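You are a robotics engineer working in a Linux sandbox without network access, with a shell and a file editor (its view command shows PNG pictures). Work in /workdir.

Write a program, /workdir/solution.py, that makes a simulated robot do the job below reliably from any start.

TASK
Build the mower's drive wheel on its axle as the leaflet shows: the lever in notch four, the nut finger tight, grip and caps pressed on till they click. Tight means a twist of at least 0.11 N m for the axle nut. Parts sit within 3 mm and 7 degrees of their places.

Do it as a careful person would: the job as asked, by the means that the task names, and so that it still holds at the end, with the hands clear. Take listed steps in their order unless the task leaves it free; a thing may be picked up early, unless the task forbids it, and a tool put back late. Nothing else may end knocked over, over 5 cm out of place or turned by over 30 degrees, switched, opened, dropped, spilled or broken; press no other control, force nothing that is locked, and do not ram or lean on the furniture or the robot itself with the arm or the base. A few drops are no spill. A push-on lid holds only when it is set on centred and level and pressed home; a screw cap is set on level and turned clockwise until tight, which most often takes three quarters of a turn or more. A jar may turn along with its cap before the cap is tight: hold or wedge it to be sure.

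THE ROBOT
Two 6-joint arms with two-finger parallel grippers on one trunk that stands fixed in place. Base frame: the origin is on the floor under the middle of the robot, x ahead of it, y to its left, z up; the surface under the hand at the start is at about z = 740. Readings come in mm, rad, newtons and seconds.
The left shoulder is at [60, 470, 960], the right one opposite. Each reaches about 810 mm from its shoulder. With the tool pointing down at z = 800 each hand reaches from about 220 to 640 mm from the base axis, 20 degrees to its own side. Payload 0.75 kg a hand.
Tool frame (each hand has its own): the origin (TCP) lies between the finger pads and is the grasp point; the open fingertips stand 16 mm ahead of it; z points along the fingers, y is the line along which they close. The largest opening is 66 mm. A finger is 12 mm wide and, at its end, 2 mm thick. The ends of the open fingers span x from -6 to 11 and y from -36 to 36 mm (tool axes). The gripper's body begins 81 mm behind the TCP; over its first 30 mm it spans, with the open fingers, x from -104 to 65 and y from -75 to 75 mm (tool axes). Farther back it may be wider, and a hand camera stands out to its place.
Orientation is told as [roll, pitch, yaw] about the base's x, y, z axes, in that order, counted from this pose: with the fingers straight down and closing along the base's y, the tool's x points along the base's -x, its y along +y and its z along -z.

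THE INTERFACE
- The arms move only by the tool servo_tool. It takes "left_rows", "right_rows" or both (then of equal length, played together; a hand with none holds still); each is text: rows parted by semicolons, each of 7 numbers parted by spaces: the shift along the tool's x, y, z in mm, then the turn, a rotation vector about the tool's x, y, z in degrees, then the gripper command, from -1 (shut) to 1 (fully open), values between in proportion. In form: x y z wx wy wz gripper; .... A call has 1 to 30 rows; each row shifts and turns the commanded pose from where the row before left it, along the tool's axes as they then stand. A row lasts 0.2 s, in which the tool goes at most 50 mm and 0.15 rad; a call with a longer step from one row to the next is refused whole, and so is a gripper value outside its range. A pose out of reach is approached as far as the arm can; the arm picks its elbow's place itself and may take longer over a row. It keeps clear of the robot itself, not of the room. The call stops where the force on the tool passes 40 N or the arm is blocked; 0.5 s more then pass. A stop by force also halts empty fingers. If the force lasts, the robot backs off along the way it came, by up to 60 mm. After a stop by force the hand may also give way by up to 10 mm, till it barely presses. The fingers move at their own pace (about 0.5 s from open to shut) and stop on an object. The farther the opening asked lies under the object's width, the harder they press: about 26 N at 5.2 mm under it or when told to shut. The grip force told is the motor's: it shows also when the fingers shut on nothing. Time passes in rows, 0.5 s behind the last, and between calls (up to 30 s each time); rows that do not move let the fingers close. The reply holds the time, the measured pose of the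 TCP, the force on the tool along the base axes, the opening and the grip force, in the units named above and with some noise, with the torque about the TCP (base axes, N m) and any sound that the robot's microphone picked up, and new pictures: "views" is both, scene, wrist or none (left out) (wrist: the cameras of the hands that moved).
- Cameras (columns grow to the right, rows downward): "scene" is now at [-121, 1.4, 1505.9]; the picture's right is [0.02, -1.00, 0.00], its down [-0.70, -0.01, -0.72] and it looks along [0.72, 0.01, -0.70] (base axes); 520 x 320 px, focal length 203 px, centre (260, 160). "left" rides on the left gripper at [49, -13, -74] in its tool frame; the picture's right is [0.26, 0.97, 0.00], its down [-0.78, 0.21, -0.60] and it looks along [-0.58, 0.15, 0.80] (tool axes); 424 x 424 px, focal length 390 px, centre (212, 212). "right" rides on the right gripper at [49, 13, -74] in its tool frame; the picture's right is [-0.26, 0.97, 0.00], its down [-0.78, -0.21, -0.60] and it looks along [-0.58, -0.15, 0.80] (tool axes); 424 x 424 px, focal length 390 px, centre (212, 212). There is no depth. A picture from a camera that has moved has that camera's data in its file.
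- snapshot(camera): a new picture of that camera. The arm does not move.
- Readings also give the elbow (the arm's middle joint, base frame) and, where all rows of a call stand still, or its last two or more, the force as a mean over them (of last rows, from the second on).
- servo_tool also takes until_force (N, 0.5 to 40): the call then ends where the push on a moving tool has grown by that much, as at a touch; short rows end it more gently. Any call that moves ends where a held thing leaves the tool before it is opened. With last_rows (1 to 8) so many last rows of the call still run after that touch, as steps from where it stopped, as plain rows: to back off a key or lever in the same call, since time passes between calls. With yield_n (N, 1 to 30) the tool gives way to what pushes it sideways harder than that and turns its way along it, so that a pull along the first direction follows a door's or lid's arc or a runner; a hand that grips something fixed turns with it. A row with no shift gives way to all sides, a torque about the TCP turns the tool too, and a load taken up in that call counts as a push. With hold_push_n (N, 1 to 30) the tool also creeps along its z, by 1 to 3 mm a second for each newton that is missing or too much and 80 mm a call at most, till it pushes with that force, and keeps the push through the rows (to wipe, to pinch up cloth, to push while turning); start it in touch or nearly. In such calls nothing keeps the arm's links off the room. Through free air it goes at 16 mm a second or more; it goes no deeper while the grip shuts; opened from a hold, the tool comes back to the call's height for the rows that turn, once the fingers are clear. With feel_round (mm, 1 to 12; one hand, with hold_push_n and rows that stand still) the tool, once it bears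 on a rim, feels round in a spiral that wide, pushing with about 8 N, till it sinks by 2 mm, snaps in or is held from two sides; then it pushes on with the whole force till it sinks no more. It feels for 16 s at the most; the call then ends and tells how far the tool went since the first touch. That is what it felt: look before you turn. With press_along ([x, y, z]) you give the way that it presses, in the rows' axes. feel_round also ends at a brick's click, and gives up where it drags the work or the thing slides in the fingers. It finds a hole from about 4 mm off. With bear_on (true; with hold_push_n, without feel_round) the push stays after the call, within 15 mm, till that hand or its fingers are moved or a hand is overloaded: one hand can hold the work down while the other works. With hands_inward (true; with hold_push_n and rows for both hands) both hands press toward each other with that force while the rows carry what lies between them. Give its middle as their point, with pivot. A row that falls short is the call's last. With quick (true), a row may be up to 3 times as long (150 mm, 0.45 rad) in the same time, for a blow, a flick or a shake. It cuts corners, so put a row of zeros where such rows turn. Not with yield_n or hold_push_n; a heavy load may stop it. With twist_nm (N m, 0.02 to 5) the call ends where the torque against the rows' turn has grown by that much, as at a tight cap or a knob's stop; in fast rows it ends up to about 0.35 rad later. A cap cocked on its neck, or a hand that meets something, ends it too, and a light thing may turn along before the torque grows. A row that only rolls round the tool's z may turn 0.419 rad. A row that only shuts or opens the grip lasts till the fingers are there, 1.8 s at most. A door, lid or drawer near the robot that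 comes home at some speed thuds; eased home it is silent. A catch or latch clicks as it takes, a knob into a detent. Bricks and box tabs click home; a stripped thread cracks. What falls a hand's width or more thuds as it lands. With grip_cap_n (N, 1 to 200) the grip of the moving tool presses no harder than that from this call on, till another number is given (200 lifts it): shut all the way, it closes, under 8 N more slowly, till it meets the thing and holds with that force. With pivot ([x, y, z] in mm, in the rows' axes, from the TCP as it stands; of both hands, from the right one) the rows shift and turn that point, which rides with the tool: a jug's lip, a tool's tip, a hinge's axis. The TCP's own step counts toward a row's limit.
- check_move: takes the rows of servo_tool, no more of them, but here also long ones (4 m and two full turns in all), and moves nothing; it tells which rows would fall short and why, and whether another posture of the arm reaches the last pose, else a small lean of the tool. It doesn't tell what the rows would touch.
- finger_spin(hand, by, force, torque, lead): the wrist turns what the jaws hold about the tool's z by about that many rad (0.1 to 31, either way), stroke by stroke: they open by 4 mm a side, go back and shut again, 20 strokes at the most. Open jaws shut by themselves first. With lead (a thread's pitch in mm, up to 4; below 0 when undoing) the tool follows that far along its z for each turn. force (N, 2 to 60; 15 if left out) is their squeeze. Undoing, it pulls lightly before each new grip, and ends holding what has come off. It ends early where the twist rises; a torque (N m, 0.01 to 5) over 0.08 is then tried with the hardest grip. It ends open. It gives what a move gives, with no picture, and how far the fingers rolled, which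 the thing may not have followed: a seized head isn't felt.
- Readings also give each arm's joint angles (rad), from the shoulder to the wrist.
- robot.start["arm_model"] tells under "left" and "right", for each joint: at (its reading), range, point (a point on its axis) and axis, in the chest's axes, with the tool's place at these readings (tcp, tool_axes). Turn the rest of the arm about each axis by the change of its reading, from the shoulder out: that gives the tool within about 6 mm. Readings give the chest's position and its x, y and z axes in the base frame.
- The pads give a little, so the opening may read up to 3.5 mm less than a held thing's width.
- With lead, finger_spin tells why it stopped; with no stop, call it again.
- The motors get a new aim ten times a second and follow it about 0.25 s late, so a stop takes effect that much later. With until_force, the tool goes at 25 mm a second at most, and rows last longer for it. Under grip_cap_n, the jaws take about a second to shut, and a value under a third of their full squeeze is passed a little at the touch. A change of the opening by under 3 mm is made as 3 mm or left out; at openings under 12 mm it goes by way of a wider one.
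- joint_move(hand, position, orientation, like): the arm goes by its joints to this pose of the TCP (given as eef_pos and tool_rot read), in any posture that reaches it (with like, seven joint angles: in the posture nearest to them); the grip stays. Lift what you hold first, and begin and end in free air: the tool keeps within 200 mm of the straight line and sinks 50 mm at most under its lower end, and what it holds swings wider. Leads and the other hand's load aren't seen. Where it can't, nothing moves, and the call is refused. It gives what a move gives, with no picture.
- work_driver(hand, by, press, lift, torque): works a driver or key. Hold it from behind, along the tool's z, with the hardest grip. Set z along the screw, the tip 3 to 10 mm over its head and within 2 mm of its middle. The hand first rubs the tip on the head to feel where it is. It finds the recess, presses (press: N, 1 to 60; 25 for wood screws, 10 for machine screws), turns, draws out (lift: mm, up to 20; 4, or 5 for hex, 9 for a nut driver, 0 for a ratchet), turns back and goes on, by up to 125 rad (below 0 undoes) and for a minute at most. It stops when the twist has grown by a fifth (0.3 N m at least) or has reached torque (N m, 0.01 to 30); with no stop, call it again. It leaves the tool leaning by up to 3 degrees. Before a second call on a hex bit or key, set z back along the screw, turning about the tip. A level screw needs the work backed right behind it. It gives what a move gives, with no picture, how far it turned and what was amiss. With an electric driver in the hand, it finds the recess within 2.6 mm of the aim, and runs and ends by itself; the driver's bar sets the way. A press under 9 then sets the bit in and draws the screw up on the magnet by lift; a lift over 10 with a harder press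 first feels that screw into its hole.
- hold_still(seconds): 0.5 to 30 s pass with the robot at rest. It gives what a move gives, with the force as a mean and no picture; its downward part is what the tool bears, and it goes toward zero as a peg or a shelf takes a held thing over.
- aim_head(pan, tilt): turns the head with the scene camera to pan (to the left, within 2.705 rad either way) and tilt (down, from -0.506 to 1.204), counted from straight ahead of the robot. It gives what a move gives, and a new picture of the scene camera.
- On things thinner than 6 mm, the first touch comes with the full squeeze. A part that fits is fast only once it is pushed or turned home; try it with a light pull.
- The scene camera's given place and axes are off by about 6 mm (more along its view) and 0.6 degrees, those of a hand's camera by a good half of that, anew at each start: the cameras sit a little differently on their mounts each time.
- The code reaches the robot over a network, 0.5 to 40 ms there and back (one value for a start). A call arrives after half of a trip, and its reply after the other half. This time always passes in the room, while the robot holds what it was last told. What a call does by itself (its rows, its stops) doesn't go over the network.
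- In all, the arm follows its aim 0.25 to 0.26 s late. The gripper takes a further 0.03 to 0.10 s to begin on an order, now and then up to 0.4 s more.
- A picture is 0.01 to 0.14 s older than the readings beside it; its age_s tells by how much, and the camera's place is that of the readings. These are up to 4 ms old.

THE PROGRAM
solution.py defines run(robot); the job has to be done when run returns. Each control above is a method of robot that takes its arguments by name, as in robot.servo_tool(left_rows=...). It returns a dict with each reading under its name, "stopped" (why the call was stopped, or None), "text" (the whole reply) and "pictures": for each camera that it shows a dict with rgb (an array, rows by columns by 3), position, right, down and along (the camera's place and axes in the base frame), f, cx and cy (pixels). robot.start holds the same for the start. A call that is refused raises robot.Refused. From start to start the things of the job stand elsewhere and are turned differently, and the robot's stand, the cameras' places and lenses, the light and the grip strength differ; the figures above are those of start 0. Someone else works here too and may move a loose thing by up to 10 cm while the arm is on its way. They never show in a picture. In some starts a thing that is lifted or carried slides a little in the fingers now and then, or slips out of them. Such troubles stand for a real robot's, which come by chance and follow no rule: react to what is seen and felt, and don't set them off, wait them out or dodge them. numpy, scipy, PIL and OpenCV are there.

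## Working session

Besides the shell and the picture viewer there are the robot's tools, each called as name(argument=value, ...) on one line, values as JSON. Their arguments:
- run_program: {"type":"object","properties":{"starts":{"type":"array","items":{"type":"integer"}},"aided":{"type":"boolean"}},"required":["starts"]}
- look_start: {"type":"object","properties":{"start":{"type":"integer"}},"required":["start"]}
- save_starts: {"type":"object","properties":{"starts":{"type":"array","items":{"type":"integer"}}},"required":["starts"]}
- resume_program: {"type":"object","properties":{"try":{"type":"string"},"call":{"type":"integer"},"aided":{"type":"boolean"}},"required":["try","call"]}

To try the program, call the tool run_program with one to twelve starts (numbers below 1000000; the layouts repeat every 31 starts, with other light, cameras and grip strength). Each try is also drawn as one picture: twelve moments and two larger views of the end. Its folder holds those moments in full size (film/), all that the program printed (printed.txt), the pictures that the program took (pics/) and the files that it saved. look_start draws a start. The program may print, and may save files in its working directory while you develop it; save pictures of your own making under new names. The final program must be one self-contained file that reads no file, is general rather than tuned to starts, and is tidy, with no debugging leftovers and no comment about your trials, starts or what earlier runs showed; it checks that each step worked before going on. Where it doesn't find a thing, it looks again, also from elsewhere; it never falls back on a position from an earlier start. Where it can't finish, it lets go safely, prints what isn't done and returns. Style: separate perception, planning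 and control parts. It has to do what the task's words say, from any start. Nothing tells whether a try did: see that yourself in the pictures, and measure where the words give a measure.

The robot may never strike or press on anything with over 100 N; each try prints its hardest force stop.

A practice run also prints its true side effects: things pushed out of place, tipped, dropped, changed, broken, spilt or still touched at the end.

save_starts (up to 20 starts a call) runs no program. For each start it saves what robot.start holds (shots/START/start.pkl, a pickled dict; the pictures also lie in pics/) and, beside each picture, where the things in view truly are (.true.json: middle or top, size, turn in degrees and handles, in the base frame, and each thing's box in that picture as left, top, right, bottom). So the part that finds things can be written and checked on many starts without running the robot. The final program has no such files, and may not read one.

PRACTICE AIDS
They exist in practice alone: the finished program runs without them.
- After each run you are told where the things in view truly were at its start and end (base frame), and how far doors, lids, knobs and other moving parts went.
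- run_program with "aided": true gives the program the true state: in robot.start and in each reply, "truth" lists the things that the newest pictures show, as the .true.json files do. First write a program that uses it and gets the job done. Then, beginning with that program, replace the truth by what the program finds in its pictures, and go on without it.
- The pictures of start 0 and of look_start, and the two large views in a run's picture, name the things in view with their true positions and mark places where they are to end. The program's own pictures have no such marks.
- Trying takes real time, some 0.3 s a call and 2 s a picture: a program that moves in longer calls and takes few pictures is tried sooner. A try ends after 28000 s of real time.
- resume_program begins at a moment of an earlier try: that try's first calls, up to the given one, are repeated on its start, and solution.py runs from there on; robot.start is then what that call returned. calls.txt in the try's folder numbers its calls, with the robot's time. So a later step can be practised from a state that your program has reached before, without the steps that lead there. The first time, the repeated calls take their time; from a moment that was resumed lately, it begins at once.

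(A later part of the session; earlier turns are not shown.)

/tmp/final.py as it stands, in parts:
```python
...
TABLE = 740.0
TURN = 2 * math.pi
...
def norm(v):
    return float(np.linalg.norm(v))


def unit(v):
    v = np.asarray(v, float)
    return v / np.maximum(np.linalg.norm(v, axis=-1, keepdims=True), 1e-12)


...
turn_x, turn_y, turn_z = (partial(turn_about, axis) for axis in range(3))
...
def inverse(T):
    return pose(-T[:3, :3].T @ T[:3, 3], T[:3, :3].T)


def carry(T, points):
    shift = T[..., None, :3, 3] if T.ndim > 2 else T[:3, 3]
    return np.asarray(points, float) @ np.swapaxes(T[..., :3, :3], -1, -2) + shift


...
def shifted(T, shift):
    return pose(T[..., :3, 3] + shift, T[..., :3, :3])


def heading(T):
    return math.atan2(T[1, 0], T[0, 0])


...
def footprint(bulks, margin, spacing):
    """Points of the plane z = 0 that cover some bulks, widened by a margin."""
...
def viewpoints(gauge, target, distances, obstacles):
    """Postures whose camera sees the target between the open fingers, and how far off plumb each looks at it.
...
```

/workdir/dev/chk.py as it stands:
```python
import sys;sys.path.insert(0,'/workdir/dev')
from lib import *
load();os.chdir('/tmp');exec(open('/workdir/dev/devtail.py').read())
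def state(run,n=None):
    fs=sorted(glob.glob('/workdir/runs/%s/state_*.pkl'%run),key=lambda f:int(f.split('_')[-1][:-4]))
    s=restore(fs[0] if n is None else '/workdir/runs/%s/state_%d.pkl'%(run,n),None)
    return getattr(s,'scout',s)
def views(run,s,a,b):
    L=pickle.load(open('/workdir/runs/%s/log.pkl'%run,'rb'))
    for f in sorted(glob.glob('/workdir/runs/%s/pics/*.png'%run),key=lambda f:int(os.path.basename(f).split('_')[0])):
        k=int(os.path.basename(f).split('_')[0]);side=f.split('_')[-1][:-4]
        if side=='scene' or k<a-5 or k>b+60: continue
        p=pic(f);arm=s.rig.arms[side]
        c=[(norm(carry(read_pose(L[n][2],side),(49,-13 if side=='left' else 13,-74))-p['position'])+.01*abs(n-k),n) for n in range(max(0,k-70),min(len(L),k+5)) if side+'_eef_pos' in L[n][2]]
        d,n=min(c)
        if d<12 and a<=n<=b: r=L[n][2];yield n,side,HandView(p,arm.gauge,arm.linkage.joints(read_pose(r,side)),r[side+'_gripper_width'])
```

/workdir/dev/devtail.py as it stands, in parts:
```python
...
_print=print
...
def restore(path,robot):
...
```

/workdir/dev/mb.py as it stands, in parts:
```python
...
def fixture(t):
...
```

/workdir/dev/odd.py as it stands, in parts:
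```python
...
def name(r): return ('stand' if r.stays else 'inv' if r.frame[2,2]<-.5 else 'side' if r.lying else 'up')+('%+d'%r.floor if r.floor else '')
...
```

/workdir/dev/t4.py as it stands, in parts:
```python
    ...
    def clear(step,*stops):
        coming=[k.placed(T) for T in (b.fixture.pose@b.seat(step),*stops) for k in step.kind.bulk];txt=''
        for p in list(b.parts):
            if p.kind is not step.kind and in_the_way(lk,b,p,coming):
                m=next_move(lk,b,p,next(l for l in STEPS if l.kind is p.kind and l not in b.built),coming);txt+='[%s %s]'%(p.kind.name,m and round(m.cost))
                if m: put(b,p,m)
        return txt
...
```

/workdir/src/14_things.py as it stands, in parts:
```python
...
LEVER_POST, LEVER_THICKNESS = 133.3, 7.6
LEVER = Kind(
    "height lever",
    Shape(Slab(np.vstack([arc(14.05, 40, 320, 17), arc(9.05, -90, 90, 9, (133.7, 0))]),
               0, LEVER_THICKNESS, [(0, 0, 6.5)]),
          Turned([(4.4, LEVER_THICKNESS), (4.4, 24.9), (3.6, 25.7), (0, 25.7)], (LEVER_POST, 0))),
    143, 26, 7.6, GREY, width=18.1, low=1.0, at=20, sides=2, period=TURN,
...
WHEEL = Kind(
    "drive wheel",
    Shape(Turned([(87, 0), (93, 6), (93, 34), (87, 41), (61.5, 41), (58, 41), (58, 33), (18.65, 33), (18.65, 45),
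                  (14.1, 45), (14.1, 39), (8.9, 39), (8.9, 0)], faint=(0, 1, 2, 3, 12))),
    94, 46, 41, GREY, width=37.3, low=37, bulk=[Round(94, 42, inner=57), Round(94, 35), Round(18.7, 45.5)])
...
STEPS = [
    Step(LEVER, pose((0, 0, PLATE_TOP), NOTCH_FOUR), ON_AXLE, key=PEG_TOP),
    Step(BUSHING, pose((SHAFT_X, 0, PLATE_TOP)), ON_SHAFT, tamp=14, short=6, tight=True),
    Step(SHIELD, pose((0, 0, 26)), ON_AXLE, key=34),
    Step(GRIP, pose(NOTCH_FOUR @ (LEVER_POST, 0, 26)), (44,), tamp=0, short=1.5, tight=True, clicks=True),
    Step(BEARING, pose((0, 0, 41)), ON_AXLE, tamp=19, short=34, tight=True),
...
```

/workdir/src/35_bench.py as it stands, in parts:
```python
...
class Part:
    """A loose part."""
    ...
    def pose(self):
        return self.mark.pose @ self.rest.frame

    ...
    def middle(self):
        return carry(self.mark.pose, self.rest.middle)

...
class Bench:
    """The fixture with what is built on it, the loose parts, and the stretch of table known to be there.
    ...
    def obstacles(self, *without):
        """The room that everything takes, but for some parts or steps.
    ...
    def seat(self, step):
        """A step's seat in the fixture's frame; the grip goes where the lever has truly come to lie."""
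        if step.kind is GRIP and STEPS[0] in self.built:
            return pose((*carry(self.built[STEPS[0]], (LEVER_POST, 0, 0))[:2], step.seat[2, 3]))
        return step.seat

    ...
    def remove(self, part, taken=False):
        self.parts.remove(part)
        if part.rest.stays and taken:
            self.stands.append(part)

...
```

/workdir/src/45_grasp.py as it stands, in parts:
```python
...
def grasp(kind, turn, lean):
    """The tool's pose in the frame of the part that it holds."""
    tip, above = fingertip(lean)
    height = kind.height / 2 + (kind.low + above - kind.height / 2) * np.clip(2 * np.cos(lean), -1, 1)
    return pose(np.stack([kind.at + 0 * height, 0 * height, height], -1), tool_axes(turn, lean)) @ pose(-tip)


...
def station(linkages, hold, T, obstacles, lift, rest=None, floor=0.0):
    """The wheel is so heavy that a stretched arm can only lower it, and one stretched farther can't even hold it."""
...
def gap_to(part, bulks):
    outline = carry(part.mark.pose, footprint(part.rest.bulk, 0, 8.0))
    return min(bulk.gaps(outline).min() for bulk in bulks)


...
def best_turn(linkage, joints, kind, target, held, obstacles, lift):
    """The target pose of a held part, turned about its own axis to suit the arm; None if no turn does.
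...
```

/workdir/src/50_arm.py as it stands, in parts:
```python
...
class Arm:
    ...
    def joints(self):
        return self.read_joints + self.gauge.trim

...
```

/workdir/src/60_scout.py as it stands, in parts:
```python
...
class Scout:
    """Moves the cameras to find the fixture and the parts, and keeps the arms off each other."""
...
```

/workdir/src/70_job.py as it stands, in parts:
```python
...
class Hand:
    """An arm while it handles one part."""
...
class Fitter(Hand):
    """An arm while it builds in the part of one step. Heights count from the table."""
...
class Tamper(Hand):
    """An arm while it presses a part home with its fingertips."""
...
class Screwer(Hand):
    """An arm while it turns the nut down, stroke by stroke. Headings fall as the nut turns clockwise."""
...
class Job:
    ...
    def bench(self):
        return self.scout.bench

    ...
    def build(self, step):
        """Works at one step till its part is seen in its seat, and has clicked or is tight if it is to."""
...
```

```bash
cd /workdir && cat > dev/fuzz.py <<'E'
exec(open('/workdir/dev/chk.py').read())
import traceback,copy
from multiprocessing import Pool
RUNS=[d.split('/')[-1] for a in ('040_*','041_*') for d in sorted(glob.glob('/workdir/runs/'+a))]
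def first_job(run):
    fs=sorted(glob.glob('/workdir/runs/%s/state_*.pkl'%run),key=lambda f:int(f.split('_')[-1][:-4]))
    return restore(fs[0],None)
POOL={}
for run in RUNS:
    b=first_job(run).bench
    for p in b.parts: POOL.setdefault(p.kind.name,[]).append((p.middle-b.fixture.pose[:3,3])[:2])
TXT=[]
def reachable(lk,m): return min(norm((m-l.shoulder)[:2]) for l in lk)
def fits(b,p,gap,lk):
    out=carry(p.mark.pose,footprint(p.rest.bulk,0,8.0));rel=out-b.fixture.pose[:3,3]
    return gap_to(p,b.obstacles(p))>gap and rel[:,0].min()>-222 and rel[:,0].max()<270 and abs(rel[:,1]).max()<540 and out[:,0].min()>195 and reachable(lk,p.middle)<670
def place(rest,middle,turn): return Part(rest,pose((*middle,TABLE),turn_z(turn))@pose((*-rest.middle[:2],0)))
def scatter(job,rng):
    b=job.bench;old=b.parts;b.parts=[p for p in old if p.rest.stays];o=b.fixture.pose[:2,3]
    for p in sorted([p for p in old if not p.rest.stays],key=lambda p:-p.kind.radius):
        for k in range(400):
            pool=POOL[p.kind.name];q=place(p.rest,o+pool[rng.integers(len(pool))]+rng.normal(0,35,2),rng.uniform(0,TURN))
            if fits(b,q,GAP,job.linkages): break
        else: return False
        b.parts.append(q)
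    return True
def coworker(job,rng,kind):
    b=job.bench;ps=[p for p in b.parts if p.kind is kind and not p.rest.stays]
    if not ps: return
    p=ps[0];b.remove(p)
    for k in range(50):
        a=rng.uniform(0,TURN);q=place(p.rest,p.middle[:2]+rng.uniform(30,100)*np.array([math.cos(a),math.sin(a)]),heading(p.mark.pose)+rng.normal(0,.3))
        if fits(b,q,6,job.linkages): p=q;TXT.append('~');break
    b.parts.append(p)
def f_pick(s,part,move):
    s.held=inverse(move.grasp);s.q=s.arm.linkage.joints(part.pose@move.frame@move.grasp);s.bench.remove(part,True)
    TXT.append('%s%d'%(move.side[0],abs(np.degrees(math.asin(move.grasp[2,0]))))+('(%.0f)'%move.cost if move.cost>8 else ''))
def f_turn(s,target,lift):
    t=best_turn(s.arm.linkage,s.q,s.kind,target,s.held,s.bench.obstacles(),lift)
    if t is None: TXT.append('!ASKEW')
def f_set_down(s,target,rest):
    f_turn(s,target,25);s.bench.parts.append(Part(rest,target@inverse(rest.frame)));TXT.append('>'+rest.kind.name.split()[-1]+' ');s.held=None
def f_approach(s): f_turn(s,s.bench.fixture.pose@s.bench.seat(s.step),s.step.depth+18)
def f_fit_on(s): s.bench.built[s.step]=s.bench.seat(s.step);s.held=None;s.rig.clicks+=s.step.clicks and not s.step.tight
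def f_press(s,axes,tip): s.rig.clicks+=1
def f_inspect(s,step,least):
    spot=(95,0,LEVER_THICKNESS) if step.kind is LEVER else (0,0,step.kind.height)
    if not any(len(viewpoints(a.gauge,carry(s.bench.fixture.pose@s.bench.seat(step),spot),(150,185,220),s.obstacles())[0]) for a in s.rig.arms.values()): TXT.append('!NOVIEW')
    return []
def f_push(s,start,end): s.scout.pushed=(end-start)[:3,3];TXT.append('PUSH')
def f_remove(s,part,taken=False):
    s.parts.remove(part);s.last=part
    if part.rest.stays and taken: s.stands.append(part)
def f_hunt(s,views=(),near=None):
    p=s.bench.last;d=getattr(s,'pushed',np.zeros(3));s.pushed=np.zeros(3)
    s.bench.parts.append(Part(p.rest,shifted(p.mark.pose,unit(d)*25)))
Hand.pick=f_pick;Hand.set_down=f_set_down;Fitter.approach=f_approach;Fitter.fit_on=f_fit_on;Tamper.press_home=f_press;Screwer.tighten=lambda s:True
Scout.inspect=f_inspect;Scout.park=lambda s,a:None;Hand.push_along=f_push;Scout.hunt=f_hunt;Hand.back_off=lambda s:None;Bench.remove=f_remove
def print(*a,**k):
    if 'file' not in k: TXT.append('{%s}'%a[0])
GAP=float(os.environ.get('GAP',14))
def layout(seed):
    rng=np.random.default_rng(seed)
    while True:
        job=first_job(RUNS[seed%len(RUNS)])
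        if scatter(job,rng): return job,rng
def one(seed):
    job,rng=layout(seed);TXT.clear();t0=time.time();res='ok'
    try:
        for i,step in enumerate(STEPS):
            TXT.append(' %d:'%i)
            if rng.random()<.15: coworker(job,rng,step.kind)
            job.build(step)
    except Trouble as e: res='FAIL '+str(e)
    except Exception: res='CRASH '+traceback.format_exc()[-500:]
    _print(seed,res,job.bench.fixture.pose[:2,3].round(),''.join(TXT)[:900],'%.0fs'%(time.time()-t0),flush=True)
if __name__=='__main__':
    seeds=range(int(sys.argv[2]),int(sys.argv[3])) if sys.argv[1]=='r' else list(map(int,sys.argv[1:]))
    Pool(2).map(one,seeds,1)
E
cat > dev/gaps.py <<'E'
__name__='x'
exec(open('/workdir/dev/fuzz.py').read())
G=[];R=[]
for run in RUNS:
    j=first_job(run);b=j.bench
    G.append(round(min(gap_to(p,b.obstacles(p)) for p in b.parts)));R.append(round(max(reachable(j.linkages,p.middle) for p in b.parts)))
    rel=np.vstack([carry(p.mark.pose,footprint(p.rest.bulk,0,8.0)) for p in b.parts])-b.fixture.pose[:3,3]
    _print(run,b.fixture.pose[:2,3].round(),G[-1],R[-1],rel.min(0)[:2].round(),rel.max(0)[:2].round(),round(reachable(j.linkages,[p for p in b.parts if p.kind is WHEEL][0].middle)))
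E
cat dev/lib.py | head -20; timeout 500 python3 dev/gaps.py 2>&1 | tail -30; export OMP_NUM_THREADS=1 OPENBLAS_NUM_THREADS=1; timeout 400 python3 dev/fuzz.py r 0 6 2>&1 | head -c 5000
```

```text
import glob,pickle,json,sys,os,time
def load(upto=99):
    src=''.join(open(f).read() for f in sorted(glob.glob('/workdir/src/*.py')) if int(os.path.basename(f)[:2])<=upto)
    open('/tmp/_all.py','w').write(src)
    exec(compile(src,'/tmp/_all.py','exec'),sys._getframe(1).f_globals)
import numpy as np,cv2
np.set_printoptions(precision=2,suppress=True,linewidth=200)
def pic(path):
    c=json.load(open(path[:-4]+'.json'));c['rgb']=cv2.imread(path)[...,::-1].copy();return c
def draw(view,sets,k=2,box=None,gam=0.75):
    im=(255*(view.rgb[...,::-1]/255.)**gam).astype('u1')
    x0,y0,x1,y1=[int(v) for v in (box if box is not None else (0,0,im.shape[1],im.shape[0]))]
    pad=400;im=cv2.copyMakeBorder(im,pad,pad,pad,pad,cv2.BORDER_CONSTANT)
    im=cv2.resize(im[y0+pad:y1+pad,x0+pad:x1+pad],None,fx=k,fy=k,interpolation=cv2.INTER_CUBIC)
    cols=[(255,255,0),(255,0,255),(0,255,0),(0,128,255)]
    for i,P in enumerate(sets):
        if len(P)==0: continue
        for u,v in (view.project(P)-[x0,y0])*k:
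            if 0<=u<im.shape[1]-1 and 0<=v<im.shape[0]-1:
                im[int(v-.5):int(v-.5)+2,int(u-.5):int(u-.5)+2]=cols[i%4]
040_start124 [398. -11.] 18 585 [-188. -431.] [207. 402.] 494
040_start129 [448. -63.] 28 689 [-196. -452.] [265. 438.] 560
040_start131 [497. -15.] 36 607 [-166. -523.] [188. 478.] 556
040_start132 [445. -63.] 22 628 [-206. -345.] [208. 386.] 548
040_start133 [ 399. -117.] 12 648 [-181. -374.] [238. 458.] 475
040_start135 [ 404. -115.] 7 631 [-165. -442.] [218. 386.] 573
040_start136 [399. -12.] 8 639 [-170. -519.] [315. 385.] 516
040_start138 [449. -69.] 27 673 [-167. -452.] [178. 509.] 476
040_start139 [451. -65.] 0 684 [-207. -461.] [203. 386.] 582
040_start140 [453. -65.] 13 695 [-197. -350.] [179. 454.] 573
040_start142 [ 446. -113.] 19 654 [-195. -458.] [144. 446.] 449
040_start144 [ 505. -162.] 26 641 [-193. -528.] [203. 478.] 614
041_start156 [402. -12.] 17 659 [-168. -478.] [261. 409.] 470
041_start157 [457. -60.] 11 678 [-196. -499.] [225. 475.] 456
041_start158 [ 456. -164.] 7 603 [-186. -466.] [217. 433.] 597
041_start159 [ 449. -120.] 37 600 [-175. -435.] [180. 438.] 600
041_start161 [ 397. -114.] 26 642 [-180. -493.] [199. 415.] 502
041_start162 [497. -15.] 36 607 [-165. -523.] [188. 478.] 556
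041_start165 [ 501. -109.] 12 673 [-170. -435.] [247. 469.] 508
041_start168 [ 401. -114.] 1 645 [-182. -447.] [296. 426.] 492
041_start171 [453. -65.] 13 695 [-198. -349.] [180. 454.] 574
041_start172 [552.  33.] 8 740 [-199. -510.] [197. 387.] 557
041_start174 [504. -16.] -11 711 [-180. -369.] [170. 426.] 542
041_start175 [ 506. -163.] 24 641 [-192. -528.] [203. 477.] 615
1 ok [448. -63.]  0:r0 1:r7 2:r7 3:r75>grip r44 4:r15 5:r7 6:l29 7:r7 8:~r7 9:~l37 10:r22 11:l22 12:l22 13:r15 20s
0 ok [398. -11.]  0:r0 1:r15 2:r7 3:r59 4:l15 5:r15 6:l15 7:r15 8:r15 9:~r29>bearing l15 10:r7 11:l15 12:l15 13:l15 21s
3 ok [445. -63.]  0:r7 1:~r15 2:r7 3:r44 4:l22 5:r7 6:l29 7:r7 8:r7 9:l29 10:~l22 11:l22 12:l22 13:~r7 23s
2 ok [497. -15.]  0:r7>shield r15 1:r29 2:r22 3:r82>grip r44 4:l22 5:r29 6:l22 7:~r29 8:~l22 9:l29 10:l22 11:l22 12:~l22 13:l22 27s
4 ok [ 399. -117.]  0:r7 1:r7 2:r7 3:r82>grip r44 4:~r7 5:r7 6:~l37 7:r7 8:r7 9:r7>bearing l37 10:r7 11:l29 12:~l29 13:r7 25s
5 ok [ 404. -115.]  0:r7 1:r15 2:r7 3:r82>grip r44 4:r15 5:r7 6:r7 7:r7 8:r22 9:l37 10:l29 11:l29 12:r0 13:r7 27s
```

```bash
cd /workdir && sed -i 's/rel\[:,0\].max()<270/rel[:,0].max()<315/; s/reachable(lk,p.middle)<670/reachable(lk,p.middle)<(630 if p.kind is WHEEL else 735)/' dev/fuzz.py && export OMP_NUM_THREADS=1 OPENBLAS_NUM_THREADS=1 && (GAP=7 nohup python3 dev/fuzz.py r 100 300 > /tmp/fuzz1.txt 2>&1 &) ; grep -h "lever" runs/0{29,31,39,40,41}_start*/printed.txt | sort | uniq -c | sort -rn | head -20; for d in runs/0{39,40,41}_start*; do echo -n "$(basename $d) "; awk '/CHECKPOINT bronze bushing/{exit} /dipped|slid|felt/{printf "%s%s:%s ", substr($2,1,1), ($2=="dipped"?$3:""), ($2=="dipped"?$4:$3)} /true/{printf "(t%s) ", $4}' $d/notes.txt; echo; done | cut -c1-250
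```

```text
     14 there is no way to take the lever grip
      4 the lever grip is not where it was
      4 the height lever is not in the fingers, which stand at 0 mm
      3 there is nowhere to put the height lever
      3 the height lever is not found
      2 the height lever is not where it was
      1 the lever grip sits askew in the fingers
      1 the height lever sticks 86 mm above its seat
      1 Stopping: the lever grip could not be seated
      1 Stopping: the height lever is not found
      1 Not done: lever grip, ball bearing, bronze washer, spacer sleeve, pinion gear, pinion cap, drive wheel, ball bearing, steel washer, axle nut, hub cap
      1 Not done: height lever, bronze bushing, dust shield, lever grip, ball bearing, bronze washer, spacer sleeve, pinion gear, pinion cap, drive wheel, ball bearing, steel washer, axle nut, hub cap
039_start100 d95:90.1 (ttilt) d80:76.0 (ttilt) (ttilt) (ttilt) 
039_start103 d95:91.4 (ttilt) d80:77.3 (ttilt) (ttilt) (ttilt) 
039_start106 d95:91.4 (ttilt) d80:79.3 (ttilt) s:76.9 (ttilt) (ttilt) (ttilt) 
039_start110 d95:89.7 (ttilt) d80:75.5 (ttilt) (ttilt) (ttilt) (ttilt) 
039_start112 d95:92.1 (ttilt) d80:79.1 (ttilt) s:77.3 (ttilt) (ttilt) (ttilt) 
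039_start113 d95:91.1 (ttilt) d80:77.1 (ttilt) (ttilt) (ttilt) 
039_start93 d95:92.7 (ttilt) d80:77.0 (ttilt) (ttilt) (ttilt) (ttilt) 
039_start94 d95:89.9 (ttilt) d80:76.1 (ttilt) (ttilt) (ttilt) (ttilt) 
039_start95 d95:90.8 (ttilt) d80:76.0 (ttilt) (ttilt) (ttilt) (ttilt) (ttilt) 
039_start96 d95:91.7 (ttilt) d80:80.4 (ttilt) s:75.8 (ttilt) (ttilt) (ttilt) (ttilt) (ttilt) 
039_start97 d95:91.4 (ttilt) d80:77.1 (ttilt) (ttilt) (ttilt) 
039_start99 d95:90.2 (ttilt) d80:78.8 (ttilt) s:77.2 (ttilt) (ttilt) (ttilt) 
040_start124 d95:93.2 (ttilt) d80:77.2 (ttilt) (ttilt) (ttilt) 
040_start129 d95:88.7 (ttilt) d80:80.1 (ttilt) s:79.8 (ttilt) d80:82.4 (ttilt) s:78.2 (ttilt) d95:91.3 (ttilt) d80:79.0 (ttilt) s:78.9 (ttilt) d80:76.8 (ttilt) (ttilt) (ttilt) 
040_start131 d95:89.8 (ttilt) d80:79.6 (ttilt) s:76.5 (ttilt) (ttilt) (ttilt) 
040_start132 d95:90.2 (ttilt) d80:77.9 (ttilt) (ttilt) (ttilt) 
040_start133 d95:90.1 (ttilt) d80:78.6 (ttilt) s:76.7 (ttilt) (ttilt) (ttilt) 
040_start135 d95:90.9 (ttilt) d80:79.3 (ttilt) s:76.5 (ttilt) (ttilt) (ttilt) 
040_start136 d95:91.6 (ttilt) d80:75.1 (ttilt) (ttilt) (ttilt) 
040_start138 d95:93.8 (ttilt) s:90.5 (ttilt) d80:78.8 (ttilt) s:75.4 (ttilt) (ttilt) (ttilt) 
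040_start139 d95:92.7 (ttilt) d80:79.8 (ttilt) s:79.4 (ttilt) d80:78.0 (ttilt) (ttilt) (ttilt) (ttilt) (ttilt) 
040_start140 d95:91.1 (ttilt) d80:75.3 (ttilt) (ttilt) (ttilt) 
040_start142 d95:92.5 (ttilt) d80:79.3 (ttilt) s:77.3 (ttilt) (ttilt) (ttilt) 
040_start144 d95:91.4 (ttilt) d80:80.2 (ttilt) s:76.4 (ttilt) (ttilt) (ttilt) 
041_start156 d95:88.1 (ttilt) d80:80.1 (ttilt) s:76.2 (ttilt) (ttilt) (ttilt) 
041_start157 d95:90.1 (ttilt) d80:78.5 (ttilt) s:78.5 (ttilt) d80:78.5 (ttilt) s:75.2 (ttilt) (ttilt) (ttilt) 
041_start158 d95:91.0 (ttilt) d80:77.8 (ttilt) (ttilt) (ttilt) (ttilt) 
041_start159 d95:90.8 (ttilt) d80:79.9 (ttilt) s:78.0 (ttilt) (ttilt) (ttilt) (ttilt) 
041_start161 d95:91.2 (ttilt) d80:79.1 (ttilt) s:77.2 (ttilt) (ttilt) (ttilt) 
041_start162 d95:90.5 (ttilt) d80:72.6 (ttilt) (ttilt) (ttilt) 
041_start165 d95:89.1 (ttilt) d80:75.9 (ttilt) (ttilt) (ttilt) 
041_start168 d95:90.1 (ttilt) d80:78.8 (ttilt) s:77.4 (ttilt) (ttilt) (ttilt) 
041_start171 d95:90.3 (ttilt) d80:78.9 (ttilt) s:74.9 (ttilt) (ttilt) (ttilt) 
041_start172 d95:94.5 (ttilt) s:88.6 (ttilt) d80:77.5 (ttilt) (ttilt) (ttilt) (ttilt) (ttilt) 
041_start174 d95:91.8 (ttilt) d80:79.7 (ttilt) s:79.7 (ttilt) d80:77.3 (ttilt) (ttilt) (ttilt) (ttilt) (ttilt) 
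041_start175 d95:93.7 (ttilt) s:93.6 (ttilt) d95:94.9 (ttilt) s:93.8 (ttilt) f:84.4 (ttilt) d80:86.4 (ttilt) s:82.5 (ttilt) d80:86.5 (ttilt) s:82.3 (ttilt) f:87.4 (ttilt) d80:81.2 (ttilt) s:74.2 (ttilt) (ttilt) (ttilt) (ttilt) d95:90.2 (ttilt) d80:78
```

```bash
cd /workdir && cat > dev/pp.py <<'E'
import sys,glob,os,cv2,numpy as np
run,a,b,cols,size=sys.argv[1],*map(int,sys.argv[2:6])
fs=[f for f in sorted(glob.glob('/workdir/runs/%s/pics/*.png'%run),key=lambda f:int(os.path.basename(f).split('_')[0])) if a<=int(os.path.basename(f).split('_')[0])<=b and 'scene' not in f]
ims=[]
for f in fs:
    im=cv2.resize((255*(cv2.imread(f)/255.)**.7).astype('u1'),(size,size),interpolation=cv2.INTER_AREA)[::-1,::-1].copy();cv2.putText(im,os.path.basename(f)[:-4],(4,18),0,.55,(0,255,255),2);ims.append(im)
ims+=[ims[0]*0]*(-len(ims)%cols)
cv2.imwrite('/workdir/v/b.png',np.vstack([np.hstack(ims[i:i+cols]) for i in range(0,len(ims),cols)]));print(len(fs))
E
ls runs/042_start188/pics | grep png | head -70 | tr '\n' ' '; python3 dev/pp.py 042_start188 55 150 5 320
```

```text
000_left.png 000_right.png 000_scene.png 009_scene.png 011_left.png 014_left.png 016_left.png 019_left.png 022_left.png 025_left.png 027_left.png 030_left.png 037_right.png 040_right.png 043_right.png 045_right.png 048_right.png 051_right.png 056_right.png 058_right.png 062_right.png 067_left.png 070_left.png 072_left.png 077_right.png 080_right.png 085_left.png 096_left.png 100_left.png 103_left.png 110_left.png 115_right.png 124_right.png 128_right.png 151_right.png 156_left.png 166_left.png 168_left.png 192_right.png 218_left.png 222_right.png 234_right.png 237_right.png 254_right.png 256_right.png 266_right.png 269_right.png 275_right.png 277_right.png 286_right.png 288_right.png 305_right.png 319_right.png 321_right.png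 328_right.png 331_right.png 342_right.png 354_right.png 382_right.png 385_right.png 392_right.png 396_right.png 415_left.png 418_left.png 426_left.png 429_left.png 450_right.png 452_right.png 464_right.png 468_right.png 16
```

View /workdir/v/b.png

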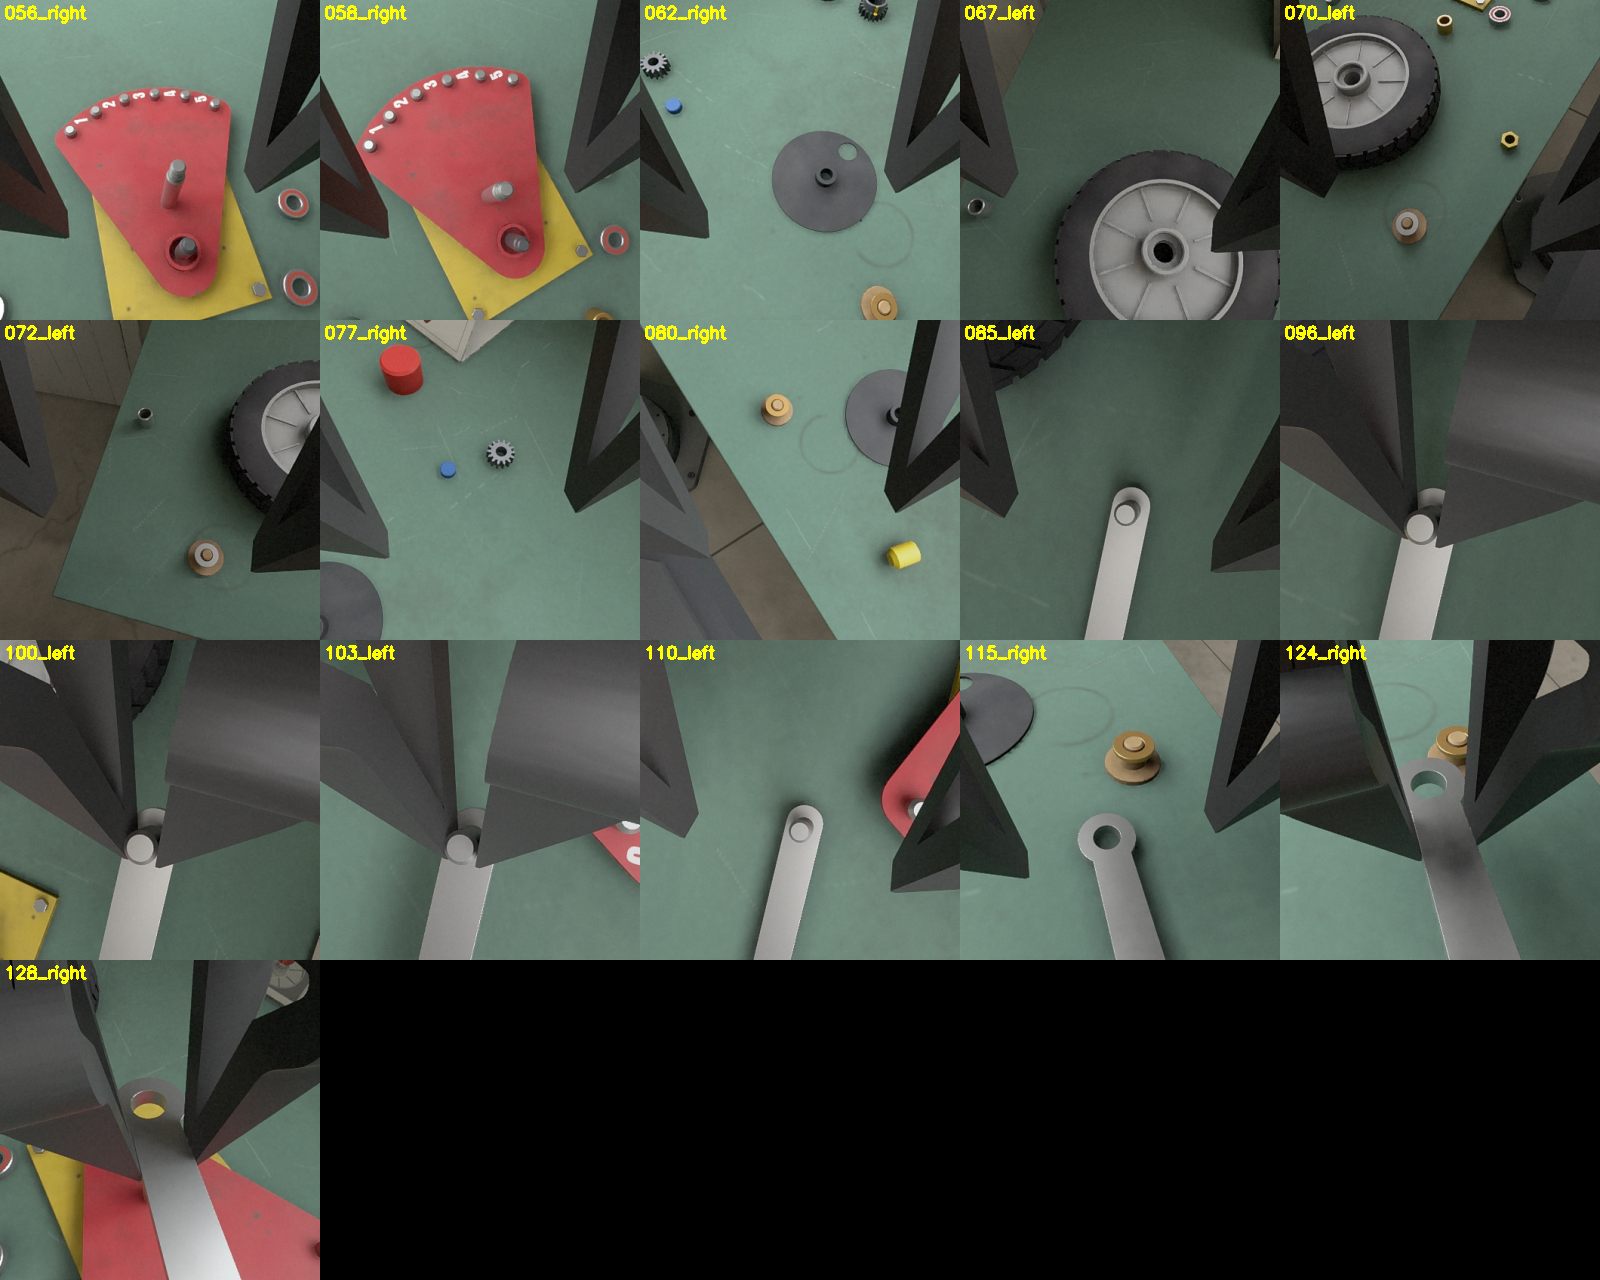

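```bash
sleep 570; wc -l /tmp/fuzz1.txt; grep -v "^[0-9]* ok" /tmp/fuzz1.txt | cut -c1-700 | head -20; echo; grep "^[0-9]* ok" /tmp/fuzz1.txt | grep '!\|{\|PUSH' | cut -c1-500 | head
```

```text
35 /tmp/fuzz1.txt
114 FAIL the ball bearing could not be seated [ 501. -109.]  0:r15>lever r0 1:~r15 2:r7 3:r90>grip r44 4:r15 5:r15 6:r7 7:r15 8:r15 9:~r7>cap l0>wheel r15 10:{there is no way to take the ball bearing}{there is no way to take the ball bearing}{there is no way to take the ball bearing}{there is no way to take the ball bearing}{there is no way to take the ball bearing}{there is no way to take the ball bearing}{there is no way to take the ball bearing}{there is no way to take the ball bearing}{there is no way to take the ball bearing}{there is no way to take the ball bearing}{there is no way to take the ball bearing}{there is no way to take the ball bearing} 67s
128 FAIL the ball bearing could not be seated [451. -65.]  0:r0 1:r15 2:r7 3:r44 4:l29 5:r7 6:~l29 7:~r7 8:r15 9:~l37 10:{there is no way to take the ball bearing}{there is no way to take the ball bearing}{there is no way to take the ball bearing}{there is no way to take the ball bearing}{there is no way to take the ball bearing}{there is no way to take the ball bearing}{there is no way to take the ball bearing}{there is no way to take the ball bearing}{there is no way to take the ball bearing}{there is no way to take the ball bearing}{there is no way to take the ball bearing}{there is no way to take the ball bearing} 59s

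105 ok [453. -65.]  0:r7>shield r0 1:r15 2:r7 3:{there is no way to take the lever grip}PUSH{there is no way to take the lever grip}{there is no way to take the lever grip}PUSHr90>grip r44 4:l29 5:r15 6:r7 7:r15 8:~r15 9:r40>bearing l37 10:~r7 11:l29 12:l29 13:~r22 44s
109 ok [457. -60.]  0:l22>lever r0 1:r7 2:r7 3:{there is no way to take the lever grip}PUSH{there is no way to take the lever grip}{there is no way to take the lever grip}PUSHr82>grip r44 4:l29 5:r15 6:l29 7:r15 8:r15 9:~l37 10:l45 11:l22 12:~r7 13:r7 44s
108 ok [402. -12.]  0:r0 1:l7 2:r7 3:~{there is no way to take the lever grip}PUSH{there is no way to take the lever grip}{there is no way to take the lever grip}PUSH{there is no way to take the lever grip}{there is no way to take the lever grip}PUSH{there is no way to take the lever grip}{there is no way to take the lever grip}PUSH{there is no way to take the lever grip}{there is no way to take the lever grip}PUSH{there is no way to take the lever grip}{there is no way to take the lever grip}PU
120 ok [398. -11.]  0:r15 1:r15 2:~r7 3:{there is no way to take the lever grip}PUSHr54 4:r7 5:r15 6:l15 7:r15 8:r15 9:r7>cap l15 10:l15 11:l15 12:~l22 13:r7 42s
```

```bash
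cd /workdir && cat > dev/fz.py <<'E'
__name__='x'
exec(open('/workdir/dev/fuzz.py').read())
def upto(seed,n):
    job,rng=layout(seed)
    for i,step in enumerate(STEPS[:n+1]):
        if rng.random()<.15: coworker(job,rng,step.kind)
        if i==n: return job
        job.build(step)
def plot(job,name='/workdir/v/b.png',title=''):
    b=job.bench;im=np.full((700,1400,3),255,'u1');P=lambda p:(int(700-p[1]),int(850-p[0]))
    for k in b.obstacles():
        col=(0,0,int(min(255,(k.top-TABLE)*3))) if k.top>TABLE else (0,0,0)
        if isinstance(k,Round): cv2.circle(im,P(k.at),int(k.radius),col,1)
        else: cv2.polylines(im,[np.array([P(c) for c in k.corners])],True,col,1)
    for c,t in zip(b.cells,b.is_table):
        if t: cv2.circle(im,P(c),1,(0,200,0),-1)
    for p in b.parts: cv2.putText(im,p.kind.name,P(p.middle),0,.4,(255,0,0))
    for l in job.linkages: cv2.circle(im,P(l.shoulder),650,(200,200,200),1)
    cv2.putText(im,title,(10,20),0,.6,(0,0,0));return im
E
cat > /tmp/a.py <<'E'
exec(open('/workdir/dev/fz.py').read())
ims=[]
for seed,n in ((114,10),(128,10),(108,3)):
    job=upto(seed,n);b=job.bench;ims.append(plot(job,title=str(seed))[100:650])
    for p in b.parts:
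        if p.kind is STEPS[n].kind: _print(seed,p.middle,gap_to(p,b.obstacles(p)),[norm((p.middle-l.shoulder)[:2]) for l in job.linkages],station(job.linkages,p.kind,p.pose,b.obstacles(),40).taking.min())
cv2.imwrite('/workdir/v/b.png',np.vstack(ims))
E
GAP=7 OMP_NUM_THREADS=1 timeout 500 python3 /tmp/a.py
```

```text
114 [668.9 -62.6 748.5] 60.33062230534199 [809.0254935316882, 732.6364013108816] inf
128 [606.1 -39.  748.5] 14.336999390506755 [746.5456396808199, 695.6970163629517] inf
108 [207.8 -54.7 753. ] 9.605903382027009 [545.1326561792175, 440.8122077013532] inf
```

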